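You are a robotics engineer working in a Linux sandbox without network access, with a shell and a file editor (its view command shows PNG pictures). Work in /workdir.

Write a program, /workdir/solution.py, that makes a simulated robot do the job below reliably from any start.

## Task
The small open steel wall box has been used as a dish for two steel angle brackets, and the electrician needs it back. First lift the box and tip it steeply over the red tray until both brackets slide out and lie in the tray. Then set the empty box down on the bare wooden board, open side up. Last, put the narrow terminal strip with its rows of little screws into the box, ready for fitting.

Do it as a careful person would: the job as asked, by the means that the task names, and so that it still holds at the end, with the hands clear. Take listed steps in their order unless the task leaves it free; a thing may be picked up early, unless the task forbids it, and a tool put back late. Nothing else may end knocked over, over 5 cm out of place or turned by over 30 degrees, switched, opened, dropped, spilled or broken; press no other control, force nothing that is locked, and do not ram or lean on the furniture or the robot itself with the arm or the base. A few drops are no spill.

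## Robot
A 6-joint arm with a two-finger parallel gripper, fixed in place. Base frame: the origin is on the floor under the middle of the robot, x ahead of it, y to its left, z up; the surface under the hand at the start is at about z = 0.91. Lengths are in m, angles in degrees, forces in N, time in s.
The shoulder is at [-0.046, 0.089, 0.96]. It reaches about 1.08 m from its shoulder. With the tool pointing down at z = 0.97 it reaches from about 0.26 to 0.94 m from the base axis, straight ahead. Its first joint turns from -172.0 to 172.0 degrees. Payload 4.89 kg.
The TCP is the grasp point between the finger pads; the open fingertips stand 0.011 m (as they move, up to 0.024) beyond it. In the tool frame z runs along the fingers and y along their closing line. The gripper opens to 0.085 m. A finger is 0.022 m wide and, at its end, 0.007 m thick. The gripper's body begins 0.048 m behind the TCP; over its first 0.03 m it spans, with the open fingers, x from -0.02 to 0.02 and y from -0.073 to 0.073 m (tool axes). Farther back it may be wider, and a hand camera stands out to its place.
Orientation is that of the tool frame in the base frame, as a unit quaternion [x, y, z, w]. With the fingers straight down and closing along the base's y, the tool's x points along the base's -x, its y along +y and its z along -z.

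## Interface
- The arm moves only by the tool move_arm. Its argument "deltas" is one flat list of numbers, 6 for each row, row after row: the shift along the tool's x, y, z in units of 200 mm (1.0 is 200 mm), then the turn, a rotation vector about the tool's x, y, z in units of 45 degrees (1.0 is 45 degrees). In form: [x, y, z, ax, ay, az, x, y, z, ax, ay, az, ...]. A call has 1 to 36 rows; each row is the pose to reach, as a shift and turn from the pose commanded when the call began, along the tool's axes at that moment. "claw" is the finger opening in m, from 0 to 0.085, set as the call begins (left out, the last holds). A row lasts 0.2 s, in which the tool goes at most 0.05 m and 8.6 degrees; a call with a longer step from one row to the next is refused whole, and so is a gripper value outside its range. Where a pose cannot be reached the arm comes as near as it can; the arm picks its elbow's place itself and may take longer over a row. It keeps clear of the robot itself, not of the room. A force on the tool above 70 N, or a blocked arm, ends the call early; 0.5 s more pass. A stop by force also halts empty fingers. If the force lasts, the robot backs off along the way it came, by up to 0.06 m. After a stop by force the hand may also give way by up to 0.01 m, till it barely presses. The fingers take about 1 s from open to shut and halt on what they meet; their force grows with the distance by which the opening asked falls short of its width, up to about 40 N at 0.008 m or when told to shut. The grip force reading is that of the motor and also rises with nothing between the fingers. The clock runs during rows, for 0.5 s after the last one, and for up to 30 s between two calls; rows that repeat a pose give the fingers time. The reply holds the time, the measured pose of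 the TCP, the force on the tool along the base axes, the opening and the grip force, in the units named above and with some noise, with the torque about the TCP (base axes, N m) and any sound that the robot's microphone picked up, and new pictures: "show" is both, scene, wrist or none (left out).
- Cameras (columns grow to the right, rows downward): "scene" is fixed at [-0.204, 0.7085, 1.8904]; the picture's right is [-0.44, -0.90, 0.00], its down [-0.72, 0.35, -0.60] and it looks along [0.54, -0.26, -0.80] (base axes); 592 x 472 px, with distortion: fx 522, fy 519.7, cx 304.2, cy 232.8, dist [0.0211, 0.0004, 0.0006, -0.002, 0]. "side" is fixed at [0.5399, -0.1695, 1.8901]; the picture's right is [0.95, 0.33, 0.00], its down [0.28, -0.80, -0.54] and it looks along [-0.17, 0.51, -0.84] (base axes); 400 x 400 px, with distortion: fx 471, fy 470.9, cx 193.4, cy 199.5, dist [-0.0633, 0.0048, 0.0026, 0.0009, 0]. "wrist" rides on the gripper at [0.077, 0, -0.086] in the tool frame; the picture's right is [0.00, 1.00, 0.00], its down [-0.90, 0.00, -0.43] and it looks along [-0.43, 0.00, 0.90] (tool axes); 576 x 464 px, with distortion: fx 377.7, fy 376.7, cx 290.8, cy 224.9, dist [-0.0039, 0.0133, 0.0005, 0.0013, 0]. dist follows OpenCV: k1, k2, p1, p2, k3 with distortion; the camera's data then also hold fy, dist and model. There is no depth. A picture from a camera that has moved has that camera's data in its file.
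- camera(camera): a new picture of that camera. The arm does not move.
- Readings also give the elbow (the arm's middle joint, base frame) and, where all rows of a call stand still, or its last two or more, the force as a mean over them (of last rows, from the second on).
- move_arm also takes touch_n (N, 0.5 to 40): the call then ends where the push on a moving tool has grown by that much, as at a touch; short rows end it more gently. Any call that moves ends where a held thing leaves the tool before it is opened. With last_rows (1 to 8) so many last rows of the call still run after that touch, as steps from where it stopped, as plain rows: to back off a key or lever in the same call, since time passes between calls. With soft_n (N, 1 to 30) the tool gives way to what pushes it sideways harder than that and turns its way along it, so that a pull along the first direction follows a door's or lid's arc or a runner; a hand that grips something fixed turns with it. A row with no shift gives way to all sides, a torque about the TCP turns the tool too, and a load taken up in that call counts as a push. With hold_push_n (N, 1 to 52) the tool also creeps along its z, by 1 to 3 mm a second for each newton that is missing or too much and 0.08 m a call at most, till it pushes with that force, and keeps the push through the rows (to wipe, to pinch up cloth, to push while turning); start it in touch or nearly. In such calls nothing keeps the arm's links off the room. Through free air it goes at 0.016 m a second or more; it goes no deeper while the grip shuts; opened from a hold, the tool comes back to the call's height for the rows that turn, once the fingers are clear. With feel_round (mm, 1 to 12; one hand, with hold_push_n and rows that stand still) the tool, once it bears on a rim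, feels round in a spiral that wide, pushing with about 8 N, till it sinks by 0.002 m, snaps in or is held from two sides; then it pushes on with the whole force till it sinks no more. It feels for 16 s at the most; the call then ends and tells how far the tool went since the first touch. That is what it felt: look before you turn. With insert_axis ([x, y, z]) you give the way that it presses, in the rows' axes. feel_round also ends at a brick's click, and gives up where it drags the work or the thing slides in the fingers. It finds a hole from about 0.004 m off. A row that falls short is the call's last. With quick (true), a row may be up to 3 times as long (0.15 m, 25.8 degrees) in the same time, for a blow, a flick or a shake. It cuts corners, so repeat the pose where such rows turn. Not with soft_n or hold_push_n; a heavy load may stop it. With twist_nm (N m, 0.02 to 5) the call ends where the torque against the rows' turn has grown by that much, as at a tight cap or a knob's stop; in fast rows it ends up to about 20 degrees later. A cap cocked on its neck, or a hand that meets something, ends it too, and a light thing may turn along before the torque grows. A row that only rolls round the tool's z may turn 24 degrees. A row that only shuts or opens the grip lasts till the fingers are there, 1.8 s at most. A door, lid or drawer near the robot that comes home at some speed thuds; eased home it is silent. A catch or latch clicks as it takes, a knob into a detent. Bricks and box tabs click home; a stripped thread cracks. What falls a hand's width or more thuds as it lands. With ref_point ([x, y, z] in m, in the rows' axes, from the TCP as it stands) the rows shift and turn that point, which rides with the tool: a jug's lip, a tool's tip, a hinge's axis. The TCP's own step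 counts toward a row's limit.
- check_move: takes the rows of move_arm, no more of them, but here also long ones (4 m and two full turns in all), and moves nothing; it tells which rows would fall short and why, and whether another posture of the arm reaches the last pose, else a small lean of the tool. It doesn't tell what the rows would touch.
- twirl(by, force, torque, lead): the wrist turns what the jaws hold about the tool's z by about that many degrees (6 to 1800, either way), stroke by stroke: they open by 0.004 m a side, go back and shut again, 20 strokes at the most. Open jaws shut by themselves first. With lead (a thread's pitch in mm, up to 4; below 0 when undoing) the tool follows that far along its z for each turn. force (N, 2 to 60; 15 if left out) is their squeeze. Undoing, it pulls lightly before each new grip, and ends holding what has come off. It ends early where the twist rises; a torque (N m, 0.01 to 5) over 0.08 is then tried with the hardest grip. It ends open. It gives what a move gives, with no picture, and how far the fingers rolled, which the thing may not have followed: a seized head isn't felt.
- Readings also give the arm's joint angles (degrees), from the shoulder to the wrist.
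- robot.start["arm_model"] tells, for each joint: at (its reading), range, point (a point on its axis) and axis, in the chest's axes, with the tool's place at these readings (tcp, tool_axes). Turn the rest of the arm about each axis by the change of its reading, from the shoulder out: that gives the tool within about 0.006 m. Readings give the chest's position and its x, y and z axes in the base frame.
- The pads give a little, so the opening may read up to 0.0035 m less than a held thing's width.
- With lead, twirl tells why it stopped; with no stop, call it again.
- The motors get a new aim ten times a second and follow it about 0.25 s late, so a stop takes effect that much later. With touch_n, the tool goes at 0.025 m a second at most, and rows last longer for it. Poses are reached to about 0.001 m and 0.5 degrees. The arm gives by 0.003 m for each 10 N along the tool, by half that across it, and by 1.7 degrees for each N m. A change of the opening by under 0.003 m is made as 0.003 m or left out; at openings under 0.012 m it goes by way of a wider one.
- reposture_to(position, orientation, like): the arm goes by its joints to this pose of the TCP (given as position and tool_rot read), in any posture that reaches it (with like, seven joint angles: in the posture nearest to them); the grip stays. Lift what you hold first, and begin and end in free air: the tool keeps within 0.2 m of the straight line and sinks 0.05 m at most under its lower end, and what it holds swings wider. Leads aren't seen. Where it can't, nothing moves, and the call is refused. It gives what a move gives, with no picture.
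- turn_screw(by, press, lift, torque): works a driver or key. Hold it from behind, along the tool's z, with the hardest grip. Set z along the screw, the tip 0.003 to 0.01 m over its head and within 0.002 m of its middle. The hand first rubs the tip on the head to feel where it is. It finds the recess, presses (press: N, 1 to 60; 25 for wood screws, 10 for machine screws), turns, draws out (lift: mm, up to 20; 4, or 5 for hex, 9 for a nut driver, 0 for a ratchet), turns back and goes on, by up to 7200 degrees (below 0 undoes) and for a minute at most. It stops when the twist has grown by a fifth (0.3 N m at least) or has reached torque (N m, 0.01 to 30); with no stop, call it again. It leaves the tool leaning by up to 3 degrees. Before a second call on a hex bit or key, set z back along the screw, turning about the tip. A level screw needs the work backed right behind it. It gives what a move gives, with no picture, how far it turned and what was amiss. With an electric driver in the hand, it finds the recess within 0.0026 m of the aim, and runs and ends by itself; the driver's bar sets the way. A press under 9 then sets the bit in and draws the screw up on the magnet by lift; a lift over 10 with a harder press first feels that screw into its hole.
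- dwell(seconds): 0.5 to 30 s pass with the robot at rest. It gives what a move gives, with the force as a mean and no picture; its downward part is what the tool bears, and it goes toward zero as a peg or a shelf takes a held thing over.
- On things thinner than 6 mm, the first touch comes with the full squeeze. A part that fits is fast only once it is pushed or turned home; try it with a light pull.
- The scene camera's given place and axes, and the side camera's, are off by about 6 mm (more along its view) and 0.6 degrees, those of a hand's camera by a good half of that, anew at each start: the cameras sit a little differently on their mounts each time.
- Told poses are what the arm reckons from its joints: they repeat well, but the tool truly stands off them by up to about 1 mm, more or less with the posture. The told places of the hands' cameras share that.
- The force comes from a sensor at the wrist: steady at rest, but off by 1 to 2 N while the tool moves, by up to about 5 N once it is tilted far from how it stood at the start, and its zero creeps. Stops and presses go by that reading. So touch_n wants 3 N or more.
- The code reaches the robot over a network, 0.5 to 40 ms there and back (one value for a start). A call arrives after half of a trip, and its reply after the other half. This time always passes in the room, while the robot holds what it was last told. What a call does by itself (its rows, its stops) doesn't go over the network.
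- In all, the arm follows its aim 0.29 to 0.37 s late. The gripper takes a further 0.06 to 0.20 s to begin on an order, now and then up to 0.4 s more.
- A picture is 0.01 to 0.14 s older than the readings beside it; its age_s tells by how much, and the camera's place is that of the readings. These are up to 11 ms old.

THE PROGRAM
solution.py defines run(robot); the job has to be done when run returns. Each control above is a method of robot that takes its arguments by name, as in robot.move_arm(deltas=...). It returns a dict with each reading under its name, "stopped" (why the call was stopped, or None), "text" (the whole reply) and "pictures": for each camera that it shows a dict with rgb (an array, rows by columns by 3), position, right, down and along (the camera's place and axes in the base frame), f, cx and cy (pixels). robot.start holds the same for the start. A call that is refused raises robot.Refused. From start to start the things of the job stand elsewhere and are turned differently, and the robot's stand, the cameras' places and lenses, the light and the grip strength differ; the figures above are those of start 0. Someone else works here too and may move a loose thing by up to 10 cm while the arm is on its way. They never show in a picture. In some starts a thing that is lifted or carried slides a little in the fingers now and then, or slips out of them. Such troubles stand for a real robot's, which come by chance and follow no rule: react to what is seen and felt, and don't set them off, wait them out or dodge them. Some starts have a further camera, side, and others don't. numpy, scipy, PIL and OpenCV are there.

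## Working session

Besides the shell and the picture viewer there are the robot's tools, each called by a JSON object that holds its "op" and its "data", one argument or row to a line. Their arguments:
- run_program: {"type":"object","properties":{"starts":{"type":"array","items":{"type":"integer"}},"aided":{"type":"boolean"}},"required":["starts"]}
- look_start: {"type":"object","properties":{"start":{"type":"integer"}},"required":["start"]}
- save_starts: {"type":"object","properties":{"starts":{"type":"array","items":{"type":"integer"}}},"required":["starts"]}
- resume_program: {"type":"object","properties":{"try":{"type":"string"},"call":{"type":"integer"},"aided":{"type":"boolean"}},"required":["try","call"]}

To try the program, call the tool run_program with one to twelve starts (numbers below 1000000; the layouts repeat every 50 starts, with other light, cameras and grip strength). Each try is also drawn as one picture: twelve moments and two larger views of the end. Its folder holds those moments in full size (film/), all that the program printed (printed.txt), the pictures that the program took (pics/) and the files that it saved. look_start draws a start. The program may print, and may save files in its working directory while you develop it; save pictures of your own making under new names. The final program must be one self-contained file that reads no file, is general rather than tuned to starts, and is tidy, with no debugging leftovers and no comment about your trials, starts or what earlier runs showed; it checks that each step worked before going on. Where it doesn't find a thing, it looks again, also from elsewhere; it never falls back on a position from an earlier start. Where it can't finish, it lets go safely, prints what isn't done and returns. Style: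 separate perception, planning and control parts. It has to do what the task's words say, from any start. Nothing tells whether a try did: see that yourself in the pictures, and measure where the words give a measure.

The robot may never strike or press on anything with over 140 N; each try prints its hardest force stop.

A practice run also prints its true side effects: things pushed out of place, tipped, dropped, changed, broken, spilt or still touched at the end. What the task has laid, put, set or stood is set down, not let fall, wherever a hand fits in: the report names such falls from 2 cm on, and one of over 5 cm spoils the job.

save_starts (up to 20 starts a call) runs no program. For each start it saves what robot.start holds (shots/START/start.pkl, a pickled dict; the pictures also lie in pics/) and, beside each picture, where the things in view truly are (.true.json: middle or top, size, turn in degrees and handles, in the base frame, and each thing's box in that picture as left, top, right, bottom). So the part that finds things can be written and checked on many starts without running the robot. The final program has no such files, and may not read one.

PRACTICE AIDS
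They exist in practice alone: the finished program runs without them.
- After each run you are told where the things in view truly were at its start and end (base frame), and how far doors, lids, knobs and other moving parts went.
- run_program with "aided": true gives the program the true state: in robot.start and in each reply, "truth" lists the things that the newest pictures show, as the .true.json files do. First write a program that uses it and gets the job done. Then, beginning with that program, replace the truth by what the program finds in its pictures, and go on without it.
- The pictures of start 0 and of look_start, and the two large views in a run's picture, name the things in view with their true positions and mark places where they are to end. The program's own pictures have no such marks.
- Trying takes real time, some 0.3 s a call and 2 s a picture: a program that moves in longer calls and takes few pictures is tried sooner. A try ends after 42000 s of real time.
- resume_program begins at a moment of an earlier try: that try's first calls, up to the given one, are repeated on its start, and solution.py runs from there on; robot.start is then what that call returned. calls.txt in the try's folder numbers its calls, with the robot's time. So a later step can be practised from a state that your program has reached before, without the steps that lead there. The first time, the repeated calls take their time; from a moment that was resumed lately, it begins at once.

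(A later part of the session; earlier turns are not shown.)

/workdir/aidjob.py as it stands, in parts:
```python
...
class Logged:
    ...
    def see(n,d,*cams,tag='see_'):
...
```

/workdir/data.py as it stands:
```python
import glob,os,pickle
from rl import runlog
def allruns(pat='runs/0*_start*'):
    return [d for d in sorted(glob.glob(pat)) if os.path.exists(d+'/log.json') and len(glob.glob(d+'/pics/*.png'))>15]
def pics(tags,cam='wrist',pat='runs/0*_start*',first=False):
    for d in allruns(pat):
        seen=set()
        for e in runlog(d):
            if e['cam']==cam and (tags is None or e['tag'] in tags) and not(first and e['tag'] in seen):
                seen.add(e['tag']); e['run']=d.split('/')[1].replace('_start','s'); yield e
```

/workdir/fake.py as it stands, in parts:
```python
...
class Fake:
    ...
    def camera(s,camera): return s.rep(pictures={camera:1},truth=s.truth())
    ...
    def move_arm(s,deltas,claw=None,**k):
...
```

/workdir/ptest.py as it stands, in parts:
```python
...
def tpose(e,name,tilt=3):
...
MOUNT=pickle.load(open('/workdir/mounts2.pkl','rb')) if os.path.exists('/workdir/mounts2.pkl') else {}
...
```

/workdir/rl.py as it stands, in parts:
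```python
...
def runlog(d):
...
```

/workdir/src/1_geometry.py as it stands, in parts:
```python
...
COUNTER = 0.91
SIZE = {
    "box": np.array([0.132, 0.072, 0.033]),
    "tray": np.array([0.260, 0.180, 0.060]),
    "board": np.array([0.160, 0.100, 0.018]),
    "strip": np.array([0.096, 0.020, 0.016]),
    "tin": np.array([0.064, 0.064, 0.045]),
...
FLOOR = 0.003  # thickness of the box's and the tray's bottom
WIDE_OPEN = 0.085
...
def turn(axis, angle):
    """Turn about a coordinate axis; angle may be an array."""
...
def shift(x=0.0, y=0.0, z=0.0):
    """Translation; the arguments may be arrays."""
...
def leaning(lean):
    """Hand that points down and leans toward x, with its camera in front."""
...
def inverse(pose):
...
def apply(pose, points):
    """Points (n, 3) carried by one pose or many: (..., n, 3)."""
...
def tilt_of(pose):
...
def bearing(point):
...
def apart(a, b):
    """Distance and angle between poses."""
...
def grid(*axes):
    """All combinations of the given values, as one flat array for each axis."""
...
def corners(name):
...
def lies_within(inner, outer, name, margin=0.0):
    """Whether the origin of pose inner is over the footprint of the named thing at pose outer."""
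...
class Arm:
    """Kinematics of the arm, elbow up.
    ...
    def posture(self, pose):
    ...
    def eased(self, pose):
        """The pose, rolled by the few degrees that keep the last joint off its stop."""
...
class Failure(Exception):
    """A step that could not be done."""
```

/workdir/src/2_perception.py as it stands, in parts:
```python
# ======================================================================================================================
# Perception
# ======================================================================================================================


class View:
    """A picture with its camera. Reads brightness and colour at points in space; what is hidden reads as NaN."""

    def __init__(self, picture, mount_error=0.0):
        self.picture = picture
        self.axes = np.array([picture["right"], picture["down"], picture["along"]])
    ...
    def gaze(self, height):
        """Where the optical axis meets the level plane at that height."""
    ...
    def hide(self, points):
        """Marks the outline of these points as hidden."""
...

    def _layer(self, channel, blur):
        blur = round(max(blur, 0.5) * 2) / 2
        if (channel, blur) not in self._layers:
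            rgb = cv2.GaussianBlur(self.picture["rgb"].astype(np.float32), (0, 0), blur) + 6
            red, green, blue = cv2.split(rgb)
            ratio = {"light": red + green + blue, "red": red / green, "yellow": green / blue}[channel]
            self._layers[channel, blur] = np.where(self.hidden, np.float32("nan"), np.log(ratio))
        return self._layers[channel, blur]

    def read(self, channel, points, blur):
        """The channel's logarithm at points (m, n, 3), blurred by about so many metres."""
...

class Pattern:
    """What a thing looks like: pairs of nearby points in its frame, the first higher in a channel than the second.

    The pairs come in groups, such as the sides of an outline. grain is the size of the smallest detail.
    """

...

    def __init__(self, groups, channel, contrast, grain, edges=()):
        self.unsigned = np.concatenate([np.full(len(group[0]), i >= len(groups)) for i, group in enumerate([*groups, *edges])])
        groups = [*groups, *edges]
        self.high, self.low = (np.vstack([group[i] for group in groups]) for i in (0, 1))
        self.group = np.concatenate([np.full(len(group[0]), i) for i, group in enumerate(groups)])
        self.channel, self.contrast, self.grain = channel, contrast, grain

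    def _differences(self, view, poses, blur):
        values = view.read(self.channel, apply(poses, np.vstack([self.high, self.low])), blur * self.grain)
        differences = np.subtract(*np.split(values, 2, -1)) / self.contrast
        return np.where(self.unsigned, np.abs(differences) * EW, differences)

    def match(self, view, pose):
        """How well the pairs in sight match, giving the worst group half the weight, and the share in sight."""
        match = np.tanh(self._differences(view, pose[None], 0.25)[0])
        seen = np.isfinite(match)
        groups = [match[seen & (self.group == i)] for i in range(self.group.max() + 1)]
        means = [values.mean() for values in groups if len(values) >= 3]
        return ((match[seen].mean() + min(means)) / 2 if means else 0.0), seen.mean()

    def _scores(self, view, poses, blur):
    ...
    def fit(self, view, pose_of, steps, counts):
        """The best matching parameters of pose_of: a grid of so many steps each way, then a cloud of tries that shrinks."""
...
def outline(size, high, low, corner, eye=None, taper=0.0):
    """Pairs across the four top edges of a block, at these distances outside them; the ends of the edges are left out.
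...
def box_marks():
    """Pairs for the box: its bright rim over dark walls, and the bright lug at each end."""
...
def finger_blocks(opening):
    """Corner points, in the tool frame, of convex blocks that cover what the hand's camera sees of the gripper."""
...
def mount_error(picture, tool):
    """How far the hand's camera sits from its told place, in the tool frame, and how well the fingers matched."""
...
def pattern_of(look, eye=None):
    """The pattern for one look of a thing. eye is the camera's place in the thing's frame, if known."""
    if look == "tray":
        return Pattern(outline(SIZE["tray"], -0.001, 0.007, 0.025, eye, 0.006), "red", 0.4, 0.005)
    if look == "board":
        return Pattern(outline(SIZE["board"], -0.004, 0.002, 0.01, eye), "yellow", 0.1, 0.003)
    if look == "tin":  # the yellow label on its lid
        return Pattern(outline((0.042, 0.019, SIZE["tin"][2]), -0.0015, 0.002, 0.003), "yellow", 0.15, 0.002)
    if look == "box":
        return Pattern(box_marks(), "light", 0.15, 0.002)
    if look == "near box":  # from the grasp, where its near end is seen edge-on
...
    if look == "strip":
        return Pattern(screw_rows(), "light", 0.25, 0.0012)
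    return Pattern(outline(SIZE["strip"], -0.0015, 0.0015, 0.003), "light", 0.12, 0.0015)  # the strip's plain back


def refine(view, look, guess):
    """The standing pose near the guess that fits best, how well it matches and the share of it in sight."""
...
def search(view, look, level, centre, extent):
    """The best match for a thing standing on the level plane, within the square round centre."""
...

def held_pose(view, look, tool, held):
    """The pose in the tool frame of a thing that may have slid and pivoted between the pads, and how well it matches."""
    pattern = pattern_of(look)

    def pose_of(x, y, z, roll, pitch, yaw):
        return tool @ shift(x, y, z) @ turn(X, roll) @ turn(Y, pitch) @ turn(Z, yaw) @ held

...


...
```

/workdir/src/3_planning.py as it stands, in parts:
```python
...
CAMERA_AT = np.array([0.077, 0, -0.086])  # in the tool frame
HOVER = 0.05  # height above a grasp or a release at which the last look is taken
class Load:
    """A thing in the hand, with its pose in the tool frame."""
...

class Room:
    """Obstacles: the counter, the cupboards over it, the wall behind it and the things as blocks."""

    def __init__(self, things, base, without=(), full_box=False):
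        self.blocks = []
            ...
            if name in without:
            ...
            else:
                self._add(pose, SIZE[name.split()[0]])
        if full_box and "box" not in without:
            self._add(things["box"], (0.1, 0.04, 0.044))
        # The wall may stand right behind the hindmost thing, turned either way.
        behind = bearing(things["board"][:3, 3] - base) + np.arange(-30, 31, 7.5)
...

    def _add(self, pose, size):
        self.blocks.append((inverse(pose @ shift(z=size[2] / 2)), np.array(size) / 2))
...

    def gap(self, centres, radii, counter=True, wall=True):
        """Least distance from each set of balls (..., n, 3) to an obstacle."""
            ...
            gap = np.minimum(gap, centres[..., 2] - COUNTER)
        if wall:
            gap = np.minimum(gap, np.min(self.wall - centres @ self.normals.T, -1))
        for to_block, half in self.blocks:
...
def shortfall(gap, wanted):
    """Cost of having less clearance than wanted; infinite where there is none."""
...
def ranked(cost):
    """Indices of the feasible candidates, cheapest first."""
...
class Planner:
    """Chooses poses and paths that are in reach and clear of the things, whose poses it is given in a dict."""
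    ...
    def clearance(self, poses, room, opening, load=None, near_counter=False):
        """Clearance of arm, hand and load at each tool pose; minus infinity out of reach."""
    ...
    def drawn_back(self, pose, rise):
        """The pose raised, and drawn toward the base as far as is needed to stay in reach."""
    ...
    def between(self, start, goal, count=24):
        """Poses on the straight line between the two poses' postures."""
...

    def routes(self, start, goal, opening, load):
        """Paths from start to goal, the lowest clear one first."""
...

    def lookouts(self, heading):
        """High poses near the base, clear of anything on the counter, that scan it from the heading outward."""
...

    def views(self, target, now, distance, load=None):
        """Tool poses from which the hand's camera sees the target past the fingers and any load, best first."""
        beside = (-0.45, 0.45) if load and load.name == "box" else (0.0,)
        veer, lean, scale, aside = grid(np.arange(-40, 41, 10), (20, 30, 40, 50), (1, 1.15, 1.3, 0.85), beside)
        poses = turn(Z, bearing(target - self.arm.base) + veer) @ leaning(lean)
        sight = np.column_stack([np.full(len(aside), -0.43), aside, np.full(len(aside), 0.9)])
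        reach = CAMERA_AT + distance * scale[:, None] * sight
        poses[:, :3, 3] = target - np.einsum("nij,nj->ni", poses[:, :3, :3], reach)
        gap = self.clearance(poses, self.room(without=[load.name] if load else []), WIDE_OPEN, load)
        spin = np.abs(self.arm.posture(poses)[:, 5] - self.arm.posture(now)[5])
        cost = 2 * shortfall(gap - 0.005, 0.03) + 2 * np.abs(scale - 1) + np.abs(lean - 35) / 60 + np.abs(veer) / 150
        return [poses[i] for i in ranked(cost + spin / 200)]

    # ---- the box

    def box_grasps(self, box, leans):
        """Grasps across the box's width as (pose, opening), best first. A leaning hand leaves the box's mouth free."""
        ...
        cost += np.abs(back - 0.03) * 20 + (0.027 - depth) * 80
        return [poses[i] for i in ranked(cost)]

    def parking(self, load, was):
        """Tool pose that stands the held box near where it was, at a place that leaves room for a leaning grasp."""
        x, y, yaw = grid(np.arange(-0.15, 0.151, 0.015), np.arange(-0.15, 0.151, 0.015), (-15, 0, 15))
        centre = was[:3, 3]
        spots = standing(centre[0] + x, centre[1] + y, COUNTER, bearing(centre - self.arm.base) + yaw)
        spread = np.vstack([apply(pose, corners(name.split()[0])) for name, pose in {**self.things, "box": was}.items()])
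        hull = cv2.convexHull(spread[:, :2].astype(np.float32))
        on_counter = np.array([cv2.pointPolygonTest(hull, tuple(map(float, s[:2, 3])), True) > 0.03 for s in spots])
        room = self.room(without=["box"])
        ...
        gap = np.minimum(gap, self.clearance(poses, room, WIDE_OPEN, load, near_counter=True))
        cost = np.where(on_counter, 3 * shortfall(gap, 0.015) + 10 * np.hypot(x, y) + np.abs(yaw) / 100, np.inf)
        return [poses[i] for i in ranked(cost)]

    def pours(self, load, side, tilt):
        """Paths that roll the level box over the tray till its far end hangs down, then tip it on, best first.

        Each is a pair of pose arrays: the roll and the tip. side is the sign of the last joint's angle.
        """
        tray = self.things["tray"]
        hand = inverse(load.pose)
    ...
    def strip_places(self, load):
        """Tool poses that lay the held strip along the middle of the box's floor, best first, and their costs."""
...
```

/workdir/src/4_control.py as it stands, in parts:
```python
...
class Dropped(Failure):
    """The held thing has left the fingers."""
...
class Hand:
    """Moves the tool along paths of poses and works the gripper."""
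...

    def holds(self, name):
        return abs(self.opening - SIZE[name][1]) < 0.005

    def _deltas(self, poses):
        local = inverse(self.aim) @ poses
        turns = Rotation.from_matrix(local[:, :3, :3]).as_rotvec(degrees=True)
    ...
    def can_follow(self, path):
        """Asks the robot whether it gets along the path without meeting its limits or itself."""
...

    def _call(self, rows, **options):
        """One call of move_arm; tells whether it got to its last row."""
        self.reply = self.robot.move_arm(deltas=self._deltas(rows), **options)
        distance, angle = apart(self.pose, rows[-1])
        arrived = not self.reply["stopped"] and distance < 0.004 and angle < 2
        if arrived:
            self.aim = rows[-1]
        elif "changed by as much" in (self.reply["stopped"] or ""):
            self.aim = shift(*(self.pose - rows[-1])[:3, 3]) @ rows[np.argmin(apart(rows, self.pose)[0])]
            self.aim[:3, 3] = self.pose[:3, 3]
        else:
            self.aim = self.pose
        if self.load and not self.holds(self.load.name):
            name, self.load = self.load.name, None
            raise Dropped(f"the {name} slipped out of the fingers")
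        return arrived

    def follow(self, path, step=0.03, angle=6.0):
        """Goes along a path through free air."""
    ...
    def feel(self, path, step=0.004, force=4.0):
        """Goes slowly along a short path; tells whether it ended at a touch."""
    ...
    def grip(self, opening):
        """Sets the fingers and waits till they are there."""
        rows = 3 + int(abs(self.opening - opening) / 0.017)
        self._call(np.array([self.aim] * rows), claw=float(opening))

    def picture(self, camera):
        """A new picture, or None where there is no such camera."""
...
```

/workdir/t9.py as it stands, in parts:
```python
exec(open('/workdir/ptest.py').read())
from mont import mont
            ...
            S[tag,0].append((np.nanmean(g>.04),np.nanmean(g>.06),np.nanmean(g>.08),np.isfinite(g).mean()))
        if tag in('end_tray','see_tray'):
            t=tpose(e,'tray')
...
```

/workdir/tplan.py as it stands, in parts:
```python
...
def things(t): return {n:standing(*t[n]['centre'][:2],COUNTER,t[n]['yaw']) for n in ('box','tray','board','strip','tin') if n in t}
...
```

View /workdir/v/a.jpg

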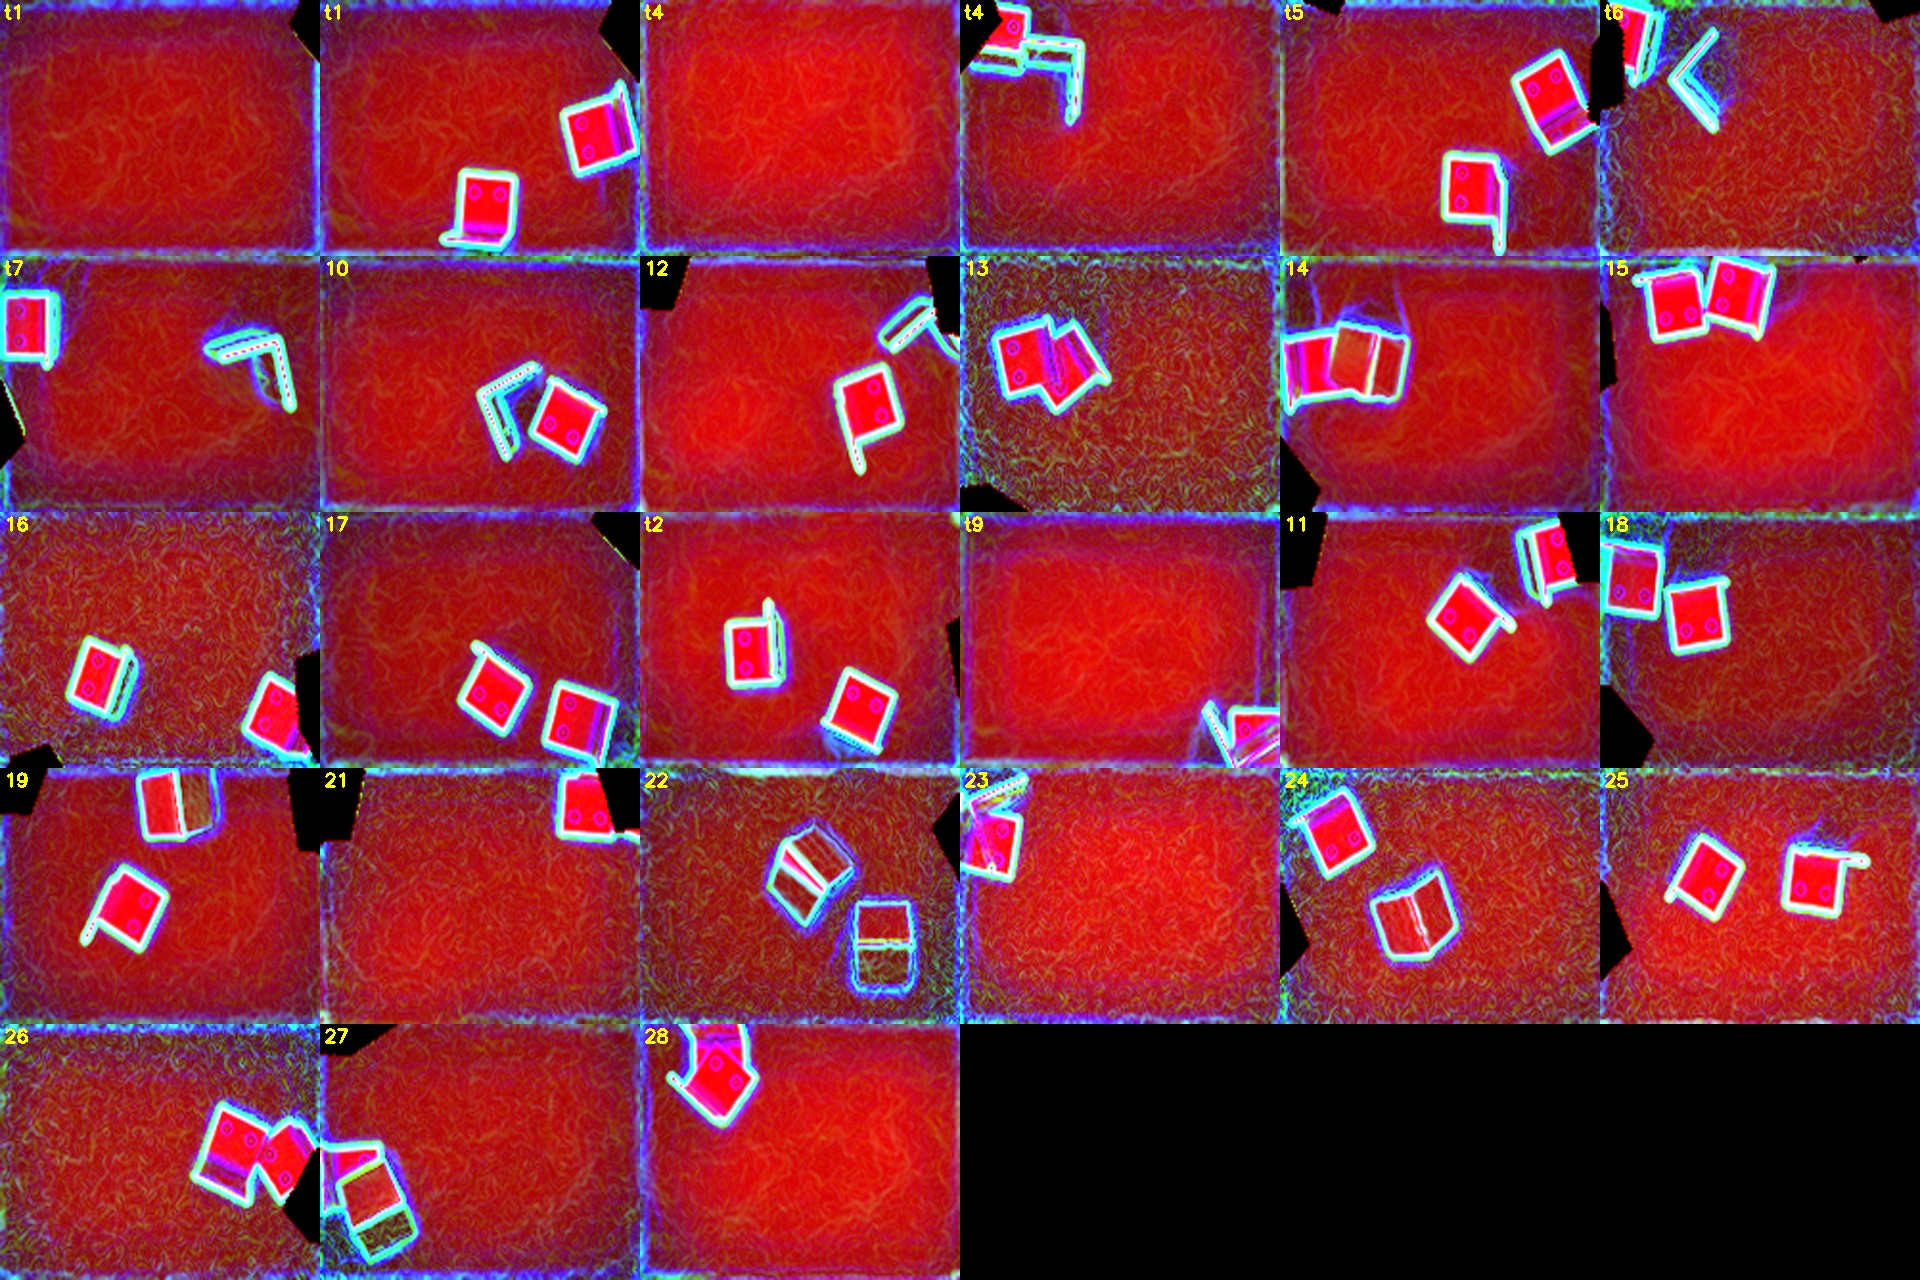

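```bash
cd /workdir && python - <<'E'
s=open('src/2_perception.py').read()
s=s[:s.index('\n\ndef held_pose')]
old=s[s.index('class Pattern:'):s.index('    def match(')]
new='''class Pattern:
    """What a thing looks like: pairs of nearby points in its frame, the first higher in a channel than the second.

    The pairs come in groups, such as the sides of an outline. In the groups given as edges either point may be the
    higher. grain is the size of the smallest detail.
    """

    UNSEEN = 0.5  # what a hidden pair counts, between a match (1) and a blank (0)

    def __init__(self, groups, channel, contrast, grain, edges=()):
        self.high, self.low = (np.vstack([group[i] for group in (*groups, *edges)]) for i in (0, 1))
        self.group = np.concatenate([np.full(len(group[0]), i) for i, group in enumerate((*groups, *edges))])
        self.unsigned = self.group >= len(groups)
        self.channel, self.contrast, self.grain = channel, contrast, grain

    def _differences(self, view, poses, blur):
        values = view.read(self.channel, apply(poses, np.vstack([self.high, self.low])), blur * self.grain)
        differences = np.subtract(*np.split(values, 2, -1)) / self.contrast
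        return np.where(self.unsigned, np.abs(differences), differences)

'''
s=s.replace(old,new)
s=s.replace('''    if look == "near box":  # from the grasp, where its near end is seen edge-on
        return Pattern(box_marks()[:3], "light", CB, GR, outline(SIZE["box"], OF-.0003, OF+.0003, 0.006)[1:])''','''    if look == "held box":  # its near end is seen edge-on and is left out
        return Pattern(box_marks()[:3], "light", 0.15, 0.001, outline(SIZE["box"], -0.0003, 0.0003, 0.006)[1:])''')
s+='''

def is_still_there(view, look, pose):
    """Whether the part of a thing that is in sight agrees with its pose."""
    pattern = pattern_of(look, (inverse(pose) @ [*view.position, 1])[:3])
    match, share = max(pattern.match(view, near) for near in pose @ shift(*grid(*[np.linspace(-0.002, 0.002, 5)] * 2)))
    return match >= LEAST_MATCH[look] and share >= 0.3


def squared(held):
    """A thing's pose in the tool frame as parallel pads make it: centred and square to them, its x pointing forward."""
    if held[0, 0] + held[2, 0] < 0:
        held = held @ turn(Z, 180.0)
    return shift(held[0, 3], 0.0, held[2, 3]) @ turn(Y, np.degrees(np.arctan2(-held[2, 0], held[0, 0]))) @ turn(X, 180.0)


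def between_fingers(view, look, tool, held):
    """The pose in the tool frame of a thing that may have slid and pivoted from held, or None where it is not seen."""
    pattern = pattern_of(look)

    def pose_of(x, y, z, roll, pitch, yaw):
        return tool @ shift(x, y, z) @ turn(X, roll) @ turn(Y, pitch) @ turn(Z, yaw) @ held

    pose = pose_of(*pattern.fit(view, pose_of, np.array([0.0016, 0.0008, 0.0016, 1, 1.5, 1]), (9, 0, 9, 0, 12, 0)))
    match, share = pattern.match(view, pose)
    return inverse(tool) @ pose if match >= LEAST_MATCH[look] and share >= 0.6 else None


def floor_edges(view, pose, length, width, steepness):
    """Plan view of a container's floor, in cells of PLAN_GRAIN, that is true where the shading changes sharply."""
    x, y = np.meshgrid(np.arange(-length / 2, length / 2, PLAN_GRAIN), np.arange(-width / 2, width / 2, PLAN_GRAIN))
    plan = view.read("light", apply(pose, np.dstack([x, y, np.full_like(x, FLOOR)])), 0.8 * PLAN_GRAIN)
    return np.nan_to_num(np.hypot(*np.gradient(plan))) > steepness


def looks_empty(view, box):
    return floor_edges(view, box, 0.1, 0.04, 0.04).mean() < 0.045


def count_brackets(view, tray):
    """How many brackets can be told apart in the tray; an outline too long for one is two."""
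    edges = floor_edges(view, tray, *(SIZE["tray"][:2] - 0.024), 0.075).astype(np.uint8)
    count = 0
    for contour in cv2.findContours(edges, cv2.RETR_EXTERNAL, cv2.CHAIN_APPROX_SIMPLE)[0]:
        if cv2.contourArea(cv2.convexHull(contour)) * PLAN_GRAIN ** 2 > 0.02 ** 2:
            count += 1 + (2 * cv2.minEnclosingCircle(contour)[1] * PLAN_GRAIN > 0.08)
    return count


class Eyes:
    """Keeps the poses of the things, in a dict, up to date from pictures of the hand's camera."""

    def __init__(self, things):
        self.things = things
        self.looks = {name: name for name in LEAST_SHARE}
        self.mount_errors = []

    def view(self, picture, tool, opening):
        """The picture with its camera's true place, measured on the wide open fingers, and with the fingers hidden."""
        if opening > WIDE_OPEN - 0.001 and len(self.mount_errors) < 7:
            error, match = mount_error(picture, tool)
            if match > 0.8:
                self.mount_errors.append(error)
        view = View(picture, tool[:3, :3] @ np.median(self.mount_errors or [np.zeros(3)], 0))
        for block in finger_blocks(opening):
            view.hide(apply(tool, block))
        return view

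    def in_hand(self, view, name, tool, held):
        """The pose in the tool frame of the named thing, expected at about held, or None."""
        look = "held box" if name == "box" else self.looks[name]
        return between_fingers(View(view.picture, view.position - view.picture["position"]), look, tool, held)

    def bearer(self, name, pose):
        """What a thing at this place stands on, and at which height."""
        for below, rise in {"box": BEARERS[1:], "strip": BEARERS}.get(name, ()):
            if below in self.things and lies_within(pose, self.things[below], below):
                return below, self.things[below][2, 3] + rise
        return "counter", COUNTER

    def _sightings(self, view, name):
        look = self.looks[name]
        areas = [(COUNTER, view.gaze(COUNTER), 0.33)]
        if name in ("box", "strip") and "board" in self.things:
            areas.append((COUNTER + SIZE["board"][2], self.things["board"][:3, 3], 0.16))
        if name in self.things:
            yield refine(view, look, self.things[name])
        for area in areas:
            pose = search(view, look, *area)[0]
            sight = pose[:3, 3] - view.position
            yield refine(view, look, shift(*sight * (self.bearer(name, pose)[1] - pose[2, 3]) / sight[2]) @ pose)

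    def find(self, view, name, roughly=False):
        """Looks for a thing where it was, then all over the picture; roughly, a part of it in sight will do."""
        for pose, match, share in self._sightings(view, name):
            enough = share >= (ROUGH_SHARE if roughly else LEAST_SHARE)[name]
            if enough and match >= LEAST_MATCH[self.looks[name]] and abs(pose[2, 3] - self.bearer(name, pose)[1]) < 0.002:
                self.things[name] = pose
                return True
        return False

    def confirm(self, view, name):
        return is_still_there(view, self.looks[name], self.things[name])

'''
s=s.replace('''# ======================================================================================================================


class View:''','''# ======================================================================================================================

LEAST_MATCH = {"tray": 0.55, "board": 0.6, "tin": 0.62, "box": 0.7, "held box": 0.45, "strip": 0.7}
LEAST_SHARE = {"tray": 0.65, "board": 0.65, "tin": 0.75, "box": 0.65, "strip": 0.95}  # in sight, to fix a pose
ROUGH_SHARE = {"tray": 0.4, "board": 0.5, "tin": 0.75, "box": 0.5, "strip": 0.55}  # in sight, to know where to look
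BEARERS = (("box", FLOOR), ("board", SIZE["board"][2]), ("tray", FLOOR))  # and how high over their feet they bear
PLAN_GRAIN = 0.0015


class View:''')
open('src/2_perception.py','w').write(s)

s=open('src/3_planning.py').read()
old=s[s.index('        # The wall may stand right behind'):s.index('    def _add(self')]
new='''        self.normals, self.wall = np.eye(3)[:1], np.inf
        if "board" in things:  # the wall may stand right behind the hindmost thing, turned either way
            self.normals = turn(Z, bearing(things["board"][:3, 3] - base) + np.arange(-30, 31, 7.5))[:, :3, 0]
            self.wall = np.max(spread_of(things) @ self.normals.T, 0)

'''
s=s.replace(old,new)
s=s.replace('''        if full_box and "box" not in without:''','''        if full_box and "box" in things and "box" not in without:''')
s=s.replace("SIZE[name.split()[0]])","SIZE[name])")
s=s.replace('''class Room:''','''def spread_of(things):
    """The corners of all the things."""
    return np.vstack([apply(pose, corners(name)) for name, pose in things.items()])


class Room:''')
s=s.replace("def gap(self, centres, radii, counter=True, wall=True):","def gap(self, centres, radii, counter=True):")
s=s.replace('''        if wall:
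            gap = np.minimum(gap, np.min(self.wall''','''        gap = np.minimum(gap, np.min(self.wall''')
old=s[s.index('    def routes('):s.index('    def lookouts(')]
new='''    def spills(self, poses, load):
        """Whether these tool poses tilt a full box too far."""
        full = self.box_full and load is not None and load.name == "box"
        return tilt_of(poses @ load.pose) > 22 if full else np.zeros(poses.shape[:-2], bool)

    def routes(self, start, goal, opening, load):
        """Paths from start to goal, the lowest clear one first."""
        room = self.room(without=[load.name] if load else [])
        paths = [self.between(start, goal, 48)]
        for top in max(start[2, 3], goal[2, 3]) + np.array([0.0, 0.025, 0.055, 0.095, 0.135]):
            a, b = (self.drawn_back(pose, top - pose[2, 3]) for pose in (start, goal))
            paths.append(np.vstack([self.between(start, a, 8), self.between(a, b, 32), self.between(b, goal, 8)]))
        costs = []
        for path in paths:
            gap = self.clearance(path, room, opening, load)
            gap = gap[np.argmax(np.isfinite(gap)):]  # the start itself may lie just outside the limits
            clear = np.all(gap > min(0.003, gap[0] - 0.001, gap[-1] - 0.001)) and not self.spills(path[12:], load).any()
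            ramp = np.linspace(-0.002, 0.15, len(gap))
            wanted = np.minimum(0.025 if load else 0.015, np.minimum(gap[0] + ramp, gap[-1] + ramp[::-1]))
            costs.append(max(np.max(wanted - gap), 0.0) if clear else np.inf)
        return [paths[i] for i in ranked(costs)]

'''
s=s.replace(old,new)
old=s[s.index('    def views('):s.index('    # ---- the box')]
new='''    def views(self, target, now, distance, load=None):
        """Tool poses from which the hand's camera sees the target past the fingers and any load, best first."""
        held = load.name if load else None
        beside = (-0.48, 0.48) if held == "box" else (0.0,)
        veer, lean, scale, aside = grid(np.arange(-40, 41, 10), (20, 30, 40, 50), (1, 1.15, 1.3, 0.85), beside)
        poses = turn(Z, bearing(target - self.arm.base) + veer) @ leaning(lean)
        sight = np.column_stack(np.broadcast_arrays(-0.18 if held == "strip" else -0.36, aside, 0.93))
        reach = CAMERA_AT + distance * scale[:, None] * sight
        poses[:, :3, 3] = target - np.einsum("nij,nj->ni", poses[:, :3, :3], reach)
        gap = self.clearance(poses, self.room(without=[held]), WIDE_OPEN, load)
        spin = np.abs(self.arm.posture(poses)[:, 5] - self.arm.posture(now)[5])
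        cost = 2 * shortfall(gap - 0.015, 0.03) + 2 * np.abs(scale - 1) + np.abs(lean - 28) / 60 + np.abs(veer) / 150
        return [poses[i] for i in ranked(np.where(self.spills(poses, load), np.inf, cost + spin / 200))]

'''
s=s.replace(old,new)
s=s.replace('''        return [poses[i] for i in ranked(cost)]

    def parking(self, load, was):
        """Tool pose that stands the held box near where it was, at a place that leaves room for a leaning grasp."""
''','''        return [(poses[i], WIDE_OPEN) for i in ranked(cost)]

    def parking(self, load, now):
        """Tool poses that stand the held box near where it was, with room for a leaning grasp, best first."""
''')
s=s.replace("        centre = was[:3, 3]\n","        centre = self.things[\"box\"][:3, 3]\n")
s=s.replace('''        spread = np.vstack([apply(pose, corners(name.split()[0])) for name, pose in {**self.things, "box": was}.items()])
        hull = cv2.convexHull(spread[:, :2].astype(np.float32))
''','''        hull = cv2.convexHull(spread_of(self.things)[:, :2].astype(np.float32))
''')
s=s.replace('''        cost = np.where(on_counter, 3 * shortfall(gap, 0.015) + 10 * np.hypot(x, y) + np.abs(yaw) / 100, np.inf)
        return [poses[i] for i in ranked(cost)]''','''        stays_level = np.abs(self.arm.posture(poses)[:, 5] - self.arm.posture(now)[5]) < 150
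        cost = 3 * shortfall(gap, 0.015) + 10 * np.hypot(x, y) + np.abs(yaw) / 100
        return [poses[i] for i in ranked(np.where(on_counter & stays_level, cost, np.inf))]''')
s=s.replace('''    def pours(self, load, side, tilt):''','''    def pours(self, load, now, tilt):''').replace('''        Each is a pair of pose arrays: the roll and the tip. side is the sign of the last joint's angle.
        """
''','''        Each is a pair of pose arrays: the roll and the tip. The roll leads away from the last joint's nearer stop.
        """
        side = np.sign(self.arm.posture(now)[5])
''')
open('src/3_planning.py','w').write(s)

s=open('src/4_control.py').read()
old=s[s.index('    def holds('):s.index('    def _deltas')]
new='''    def holds(self, name):
        """Whether the shut fingers stand as far apart as the named thing is thick, whichever way up it lies."""
        return SIZE[name][1] - 0.0085 < self.opening < SIZE[name][1] + 0.005

'''
s=s.replace(old,new)
old=s[s.index('    def _call('):s.index('    def follow(')]
new='''    def _call(self, rows, **options):
        """One call of move_arm; tells whether it got to its last row."""
        self.reply = self.robot.move_arm(deltas=self._deltas(rows), **options)
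        stop = self.reply["stopped"] or ""
        distance, angle = apart(self.pose, rows[-1])
        arrived = not stop and distance < 0.004 and angle < 2
        self.aim = rows[-1] if arrived else self.pose
        if "lies on the row's line" in stop:
            self.aim[:3, :3] = rows[np.argmin(apart(rows, self.aim)[0]), :3, :3]
        if self.load and ("left the tool" in stop or not self.holds(self.load.name)):
            name, self.load = self.load.name, None
            raise Dropped(f"the {name} slipped out of the fingers")
        return arrived

'''
s=s.replace(old,new)
old=s[s.index('    def picture('):]
new='''    def wait(self, seconds):
        self._call(np.array([self.aim] * round(seconds / 0.2)))

    def picture(self):
        return self.robot.camera(camera="wrist")["pictures"]["wrist"]

'''
s=s.replace(old,new)
s=s.replace('''        rows = 3 + int(abs(self.opening - opening) / 0.017)
        self._call(np.array([self.aim] * rows), claw=float(opening))''','''        travel = abs(self.opening - opening)
        if travel > 0.002:
            self._call(np.array([self.aim] * (3 + int(travel / 0.017))), claw=float(opening))''')
open('src/4_control.py','w').write(s)
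E
cat > src/5_job.py <<'E'

# ======================================================================================================================
# The job
# ======================================================================================================================

NEEDED = ("box", "tray", "board", "strip")
VIEWING_DISTANCE = {"box": 0.27, "tray": 0.35, "board": 0.29, "strip": 0.26}
TRIES = 5


def has_moved(before, after):
    distance, angle = apart(before, after)
    return distance > 0.005 or angle > 4


class Job:
    """The steps of the job, each with its checks, built from looking, picking and putting."""

    def __init__(self, robot):
        self.things = {}
        self.arm, self.hand, self.eyes = Arm(robot.start), Hand(robot), Eyes(self.things)
        self.planner = Planner(self.arm, self.things)
        self.heading = bearing(View(robot.start["pictures"]["scene"]).gaze(COUNTER) - self.arm.base)
        self.view = None  # the newest one
        self.steps = {
            "tip the brackets into the tray": self.empty_box,
            "stand the box on the board": self.stand_box,
            "lay the strip in the box": self.lay_strip,
        }

    # ---- moving and looking

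    def go(self, plans):
        """Of plans, which are paths, takes the first that the arm can do and goes to its beginning; gives its number."""
        for number, plan in enumerate(itertools.islice(plans, 25)):
            plan = np.reshape(plan, (-1, 4, 4))
            for route in self.planner.routes(self.hand.aim, plan[0], self.hand.opening, self.hand.load)[:3]:
                if self.hand.can_follow(np.vstack([route, plan])):
                    self.hand.follow(route)
                    return number
        raise Failure("found no clear way for the arm")

    def look(self):
        """Takes a picture, and measures in it how the load now lies in the fingers."""
        tool, load = self.hand.pose, self.hand.load
        self.view = self.eyes.view(self.hand.picture(), tool, self.hand.opening)
        if load:
            held = self.eyes.in_hand(self.view, load.name, tool, load.pose)
            if held is not None:
                load.pose = squared(held)
            self.view.hide(apply(tool @ load.pose, corners(load.name) * 1.05))

    def sees(self, name):
        """Whether the newest picture shows where the thing is. Past a load, a part of it in its place will do."""
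        return self.eyes.find(self.view, name) or (self.hand.load is not None and self.eyes.confirm(self.view, name))

    def look_from(self, poses):
        self.go(poses)
        if not self.hand.load:
            self.hand.grip(WIDE_OPEN)
        self.look()

    def survey(self, names):
        """Scans the counter until it knows roughly where the named things are; gives those that it did not see."""
        missing = list(names)
        for lookout in self.planner.lookouts(self.heading):
            try:
                self.look_from([lookout])
            except NoWay:
                continue
            missing = [name for name in missing if not self.eyes.find(self.view, name, roughly=True)]
            if not missing:
                break
        return missing

    def locate(self, name):
        """Takes a close look at a thing. Where it is not, looks from farther off, then over the whole counter."""
        for farther in (1.0, 1.0, 1.4, 1.0, 1.2):
            distance = farther * VIEWING_DISTANCE[name] * (1.3 if self.hand.load else 1.0)
            self.look_from(self.planner.views(self.things[name][:3, 3], self.hand.aim, distance, self.hand.load))
            if self.sees(name):
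                return
            if not self.eyes.find(self.view, name, roughly=True) and farther > 1.3 and self.survey([name]):
                break
        raise Failure(f"could not find the {name}")

    # ---- picking and putting

    def pick(self, name, grasps_for):
        """Takes a thing with the best of the grasps that the function gives for its pose, and lifts it."""
        self.locate(name)
        for _ in range(TRIES):
            planned = self.things[name]
            grasps = grasps_for(planned)
            if not grasps:
                raise Failure(f"there is no room for the hand at the {name}")
            self.hand.grip(grasps[0][1])
            grasp, opening = grasps[self.go(self.planner.descent(pose[None])[0] for pose, _ in grasps)]
            self.hand.grip(opening)
            self.look()
            if not self.sees(name):
                self.locate(name)
            elif not has_moved(planned, self.things[name]):
                if self.close_on(name, self.arm.eased(self.things[name] @ inverse(planned) @ grasp)):
                    return
        raise Failure(f"could not get hold of the {name}")

    def close_on(self, name, grasp):
        """From over the grasp goes down, shuts the fingers if the thing is between them, and rises again."""
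        descent, opening = self.planner.descent(grasp[None])[0], self.hand.opening
        if not self.hand.feel(descent):
            self.look()
            expected = squared(inverse(self.hand.pose) @ self.things[name])
            held = self.eyes.in_hand(self.view, name, self.hand.pose, expected)
            if held is not None and apart(held, expected)[0] < 0.009:
                self.hand.grip(0.0)
                if self.hand.holds(name):
                    self.hand.load = Load(name, expected)
                    self.hand.follow(self.planner.drawn_back(grasp, HOVER + 0.02), step=0.015)
                    return True
                self.hand.grip(opening)
        self.hand.follow(descent[0], step=0.015)
        return False

    def put(self, places_for, bearer=None):
        """Sets the load down by touch at the best of the tool poses that the function gives for it, and lets go."""
        load = self.hand.load
        for _ in range(TRIES):
            held, under = load.pose, self.things.get(bearer)
            places = places_for(load)
            place = places[self.go(self.planner.descent(pose[None])[0] for pose in places)]
            self.look()
            if bearer == "box" and not self.sees(bearer):
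                self.locate(bearer)
            elif not has_moved(held, load.pose) and not (bearer and has_moved(under, self.things[bearer])):
                if self.lower(place):
                    return
                if bearer:
                    self.locate(bearer)
        raise Failure(f"could not set the {load.name} down")

    def lower(self, place):
        """From over the place goes down, lets go if the load meets its bearer at about that height, and rises again."""
        descent, below = self.planner.descent(place[None])[0], shift(z=-0.012) @ place
        touched = self.hand.feel(np.vstack([descent[:3], below[None]]), step=0.003)
        if touched and self.hand.pose[2, 3] > place[2, 3] + 0.003:  # a jolt can pass for a touch
            touched = self.hand.feel(below, step=0.002)
        borne = touched and self.hand.pose[2, 3] < place[2, 3] + 0.012
        if borne:
            name, pose = self.hand.load.name, place @ self.hand.load.pose
            self.things[name], self.hand.load = pose, None
            self.hand.grip(min(self.hand.opening + (0.008 if name == "strip" else 0.02), WIDE_OPEN))
        self.hand.follow(descent[2::-1][descent[2::-1, 2, 3] > self.hand.pose[2, 3]], step=0.012)
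        return borne

    def take_box(self):
        """Takes the box with a leaning hand; where there is no room for that, stands it at a freer place first."""
        if self.hand.load:
            return
        self.locate("box")
        if not self.planner.box_grasps(self.things["box"], (45.0,)):
            self.pick("box", lambda box: self.planner.box_grasps(box, (25.0, 15.0, 5.0)))
            self.put(lambda load: self.planner.parking(load, self.hand.aim))
        self.pick("box", lambda box: self.planner.box_grasps(box, (45.0,)))

    # ---- the steps

    def empty_box(self):
        if not self.hand.load:
            self.locate("board")
            self.locate("tray")
        self.take_box()
        load = self.hand.load
        for tilt in (118.0, 135.0, 150.0):
            roll, tip = self.hold_over_tray(tilt)
            self.hand.follow(roll, step=0.02)
            self.hand.follow(tip, step=0.008, angle=2.0)
            self.hand.wait(0.6)
            self.hand.follow(np.vstack([tip[::-1], roll[::-1]]), step=0.02)
            self.look()
            if looks_empty(self.eyes.unmasked(self.view), self.hand.pose @ load.pose):
                self.planner.box_full = False
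                return
        raise Failure("the brackets did not come out of the box")

    def hold_over_tray(self, tilt):
        """Brings the box to the beginning of a pour that suits where the tray and the box in the hand now are."""
        load = self.hand.load
        for _ in range(TRIES):
            held, tray = load.pose, self.things["tray"]
            pours = self.planner.pours(load, self.hand.aim, tilt)
            pour = pours[self.go(np.vstack(pour) for pour in pours)]
            self.look()
            if not self.sees("tray"):
                self.locate("tray")
            elif not has_moved(held, load.pose) and not has_moved(tray, self.things["tray"]):
                return pour
        raise Failure("could not bring the box over the tray")

    def stand_box(self):
        self.take_box()
        self.locate("board")
        self.put(self.planner.box_places, "board")
        self.check_box()
        if not looks_empty(self.view, self.things["box"]):
            raise Failure("the box is not empty")

    def check_box(self):
        self.locate("box")
        if not lies_within(self.things["box"], self.things["board"], "board", margin=0.015):
            raise Failure("the box does not stand on the board")

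    def lay_strip(self):
        if not self.hand.load:
            self.pick("strip", self.planner.strip_grasps)
        self.put(lambda load: [pose for pose, _ in self.planner.strip_places(load)], "box")
        self.check_box()
        if not self.sees("strip"):
            self.locate("strip")
        if self.eyes.bearer("strip", self.things["strip"])[0] != "box":
            raise Failure("the strip does not lie in the box")

    def check_tray(self):
        self.locate("tray")
        print("brackets", count_brackets(self.view, self.things["tray"]))

    def run(self):
        undone = list(self.steps)
        missing = [name for name in self.survey(NEEDED + ("tin",)) if name in NEEDED]
        if missing:
            print("Not found:", ", ".join(missing))
        setbacks = 0
        while undone and not missing and setbacks < 8:
            try:
                self.steps[undone[0]]()
                undone.pop(0)
            except Failure as failure:
                print(f"Setback while trying to {undone[0]}: {failure}.")
                setbacks += 1
        if undone:
            print("Not done:", "; ".join(undone))
        else:
            self.check_tray()


def run(robot):
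    Job(robot).run()
E
python - <<'E'
s=open('/workdir/src/5_job.py').read()
s=s.replace('raise Failure("found no clear way for the arm")','raise NoWay("found no clear way for the arm")')
s=s.replace('''def has_moved(''','''class NoWay(Failure):
    """None of the planned moves can be made."""


def has_moved(''')
s=s.replace("self.eyes.unmasked(self.view)","self.view.unmasked()")
open('/workdir/src/5_job.py','w').write(s)
s=open('/workdir/src/2_perception.py').read()
s=s.replace("View(view.picture, view.position - view.picture[\"position\"])","view.unmasked()")
s=s.replace('''    def _layer(self''','''    def unmasked(self):
        return View(self.picture, self.position - self.picture["position"])

    def _layer(self''')
open('/workdir/src/2_perception.py','w').write(s)
E
cat > t10.py <<'E'
exec(open('/workdir/ptest.py').read())
from multiprocessing import Pool
cv2.setNumThreads(1)
def job(d):
    T={}; E=Eyes(T); out=[]; k=0; TT={}
    L=[e for e in runlog(d) if e['cam']=='wrist']
    for e in L:
        for n in LEAST_SHARE:
            if n not in TT and tpose(e,n) is not None: TT[n]=tpose(e,n)
    for e in L:
        if e['tag']!='survey': continue
        k+=1; v=E.view(e['pic'],e['pose'],e['opening'])
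        for n in LEAST_SHARE:
            if n not in T and E.find(v,n,True):
                er=apart(T[n],TT[n])[0]; out.append(f"{n}@{k}"+(f"!{er*1000:.0f}" if er>.004 else ''))
    c=[]
    for e in L:
        if e['tag'] in('see_tray','end_tray') and tpose(e,'tray') is not None: c.append(int(count_brackets(E.view(e['pic'],e['pose'],e['opening']),tpose(e,'tray'))))
    return f"{d[5:]} {k} {' '.join(out)} MISSING {[n for n in LEAST_SHARE if n not in T]} mount {(np.median(E.mount_errors,0)-MOUNT[d])*1000 if E.mount_errors else None} {len(E.mount_errors)} brk {c}"
for r in Pool(2).map(job,allruns()): print(r)
E
time python t10.py
```

```text
007_start3 0  MISSING ['tray', 'board', 'tin', 'box', 'strip'] mount None 0 brk [0]
008_start1 0  MISSING ['tray', 'board', 'tin', 'box', 'strip'] mount None 0 brk [0, 2]
008_start4 0  MISSING ['tray', 'board', 'tin', 'box', 'strip'] mount None 0 brk [0, 2]
008_start5 0  MISSING ['tray', 'board', 'tin', 'box', 'strip'] mount None 0 brk [0, 2]
008_start6 0  MISSING ['tray', 'board', 'tin', 'box', 'strip'] mount None 0 brk [0, 2]
008_start7 0  MISSING ['tray', 'board', 'tin', 'box', 'strip'] mount None 0 brk [0, 3]
009_start10 0  MISSING ['tray', 'board', 'tin', 'box', 'strip'] mount None 0 brk [0, 2]
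009_start11 0  MISSING ['tray', 'board', 'tin', 'box', 'strip'] mount None 0 brk [0]
009_start12 0  MISSING ['tray', 'board', 'tin', 'box', 'strip'] mount None 0 brk [0, 2]
009_start13 0  MISSING ['tray', 'board', 'tin', 'box', 'strip'] mount None 0 brk [0, 2]
009_start14 0  MISSING ['tray', 'board', 'tin', 'box', 'strip'] mount None 0 brk [0, 2]
009_start15 0  MISSING ['tray', 'board', 'tin', 'box', 'strip'] mount None 0 brk [0, 2]
009_start16 0  MISSING ['tray', 'board', 'tin', 'box', 'strip'] mount None 0 brk [0, 2]
009_start17 0  MISSING ['tray', 'board', 'tin', 'box', 'strip'] mount None 0 brk [0, 2]
009_start2 0  MISSING ['tray', 'board', 'tin', 'box', 'strip'] mount None 0 brk [0, 2]
009_start9 0  MISSING ['tray', 'board', 'tin', 'box', 'strip'] mount None 0 brk [0, 1]
010_start11 6 board@1 tin@1 box@1 strip@1 tray@4 MISSING [] mount [ 0.1 -0.1 -0. ] 2 brk [0, 2]
010_start18 6 board@1 tin@1 strip@1 tray@3 box@4 MISSING [] mount [-0.   0.2  0.3] 3 brk [0, 2]
010_start19 6 box@1 tray@2 tin@5 board@6!4 strip@6 MISSING [] mount [ 0.1  0.1 -0.2] 5 brk [0, 2]
010_start20 6 tray@1 board@5 tin@5 box@5 strip@5 MISSING [] mount [-0.   0.1 -0.3] 2 brk [0]
010_start21 6 tray@1!7 box@1 board@2!5 tin@5!4 strip@5 MISSING [] mount [ 0.  -0.   0.2] 3 brk [0, 1]
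010_start22 6 box@1 strip@1 board@2 tin@2 tray@3 MISSING [] mount [ 0.  -0.   0.1] 3 brk [0, 2]
010_start23 6 tray@1 box@1 board@2 tin@6 MISSING ['strip'] mount [ 0.2  0.2 -0. ] 4 brk [0, 1]
010_start24 6 box@1 tray@2 board@2!4 strip@5!5 tin@6 MISSING [] mount [-0.2  0.   0. ] 5 brk [0, 2]
010_start25 6 tray@1 box@1 board@2 strip@5 tin@6 MISSING [] mount [ 0.3  0.2 -0.1] 4 brk [0, 2]
010_start26 6 tin@1 box@1 strip@1 board@2 tray@3 MISSING [] mount [0.  0.3 0.5] 5 brk [0, 2]
010_start27 6 box@1 strip@1!6 board@2 tin@2 tray@3 MISSING [] mount [ 0.2 -0.1  0. ] 2 brk [0, 2]
010_start28 6 board@1 tin@1 box@1 strip@1 tray@4 MISSING [] mount [-0.2  0.2 -0.1] 3 brk [0, 1]
real	0m55.339s
user	1m31.604s
sys	0m3.409s
```

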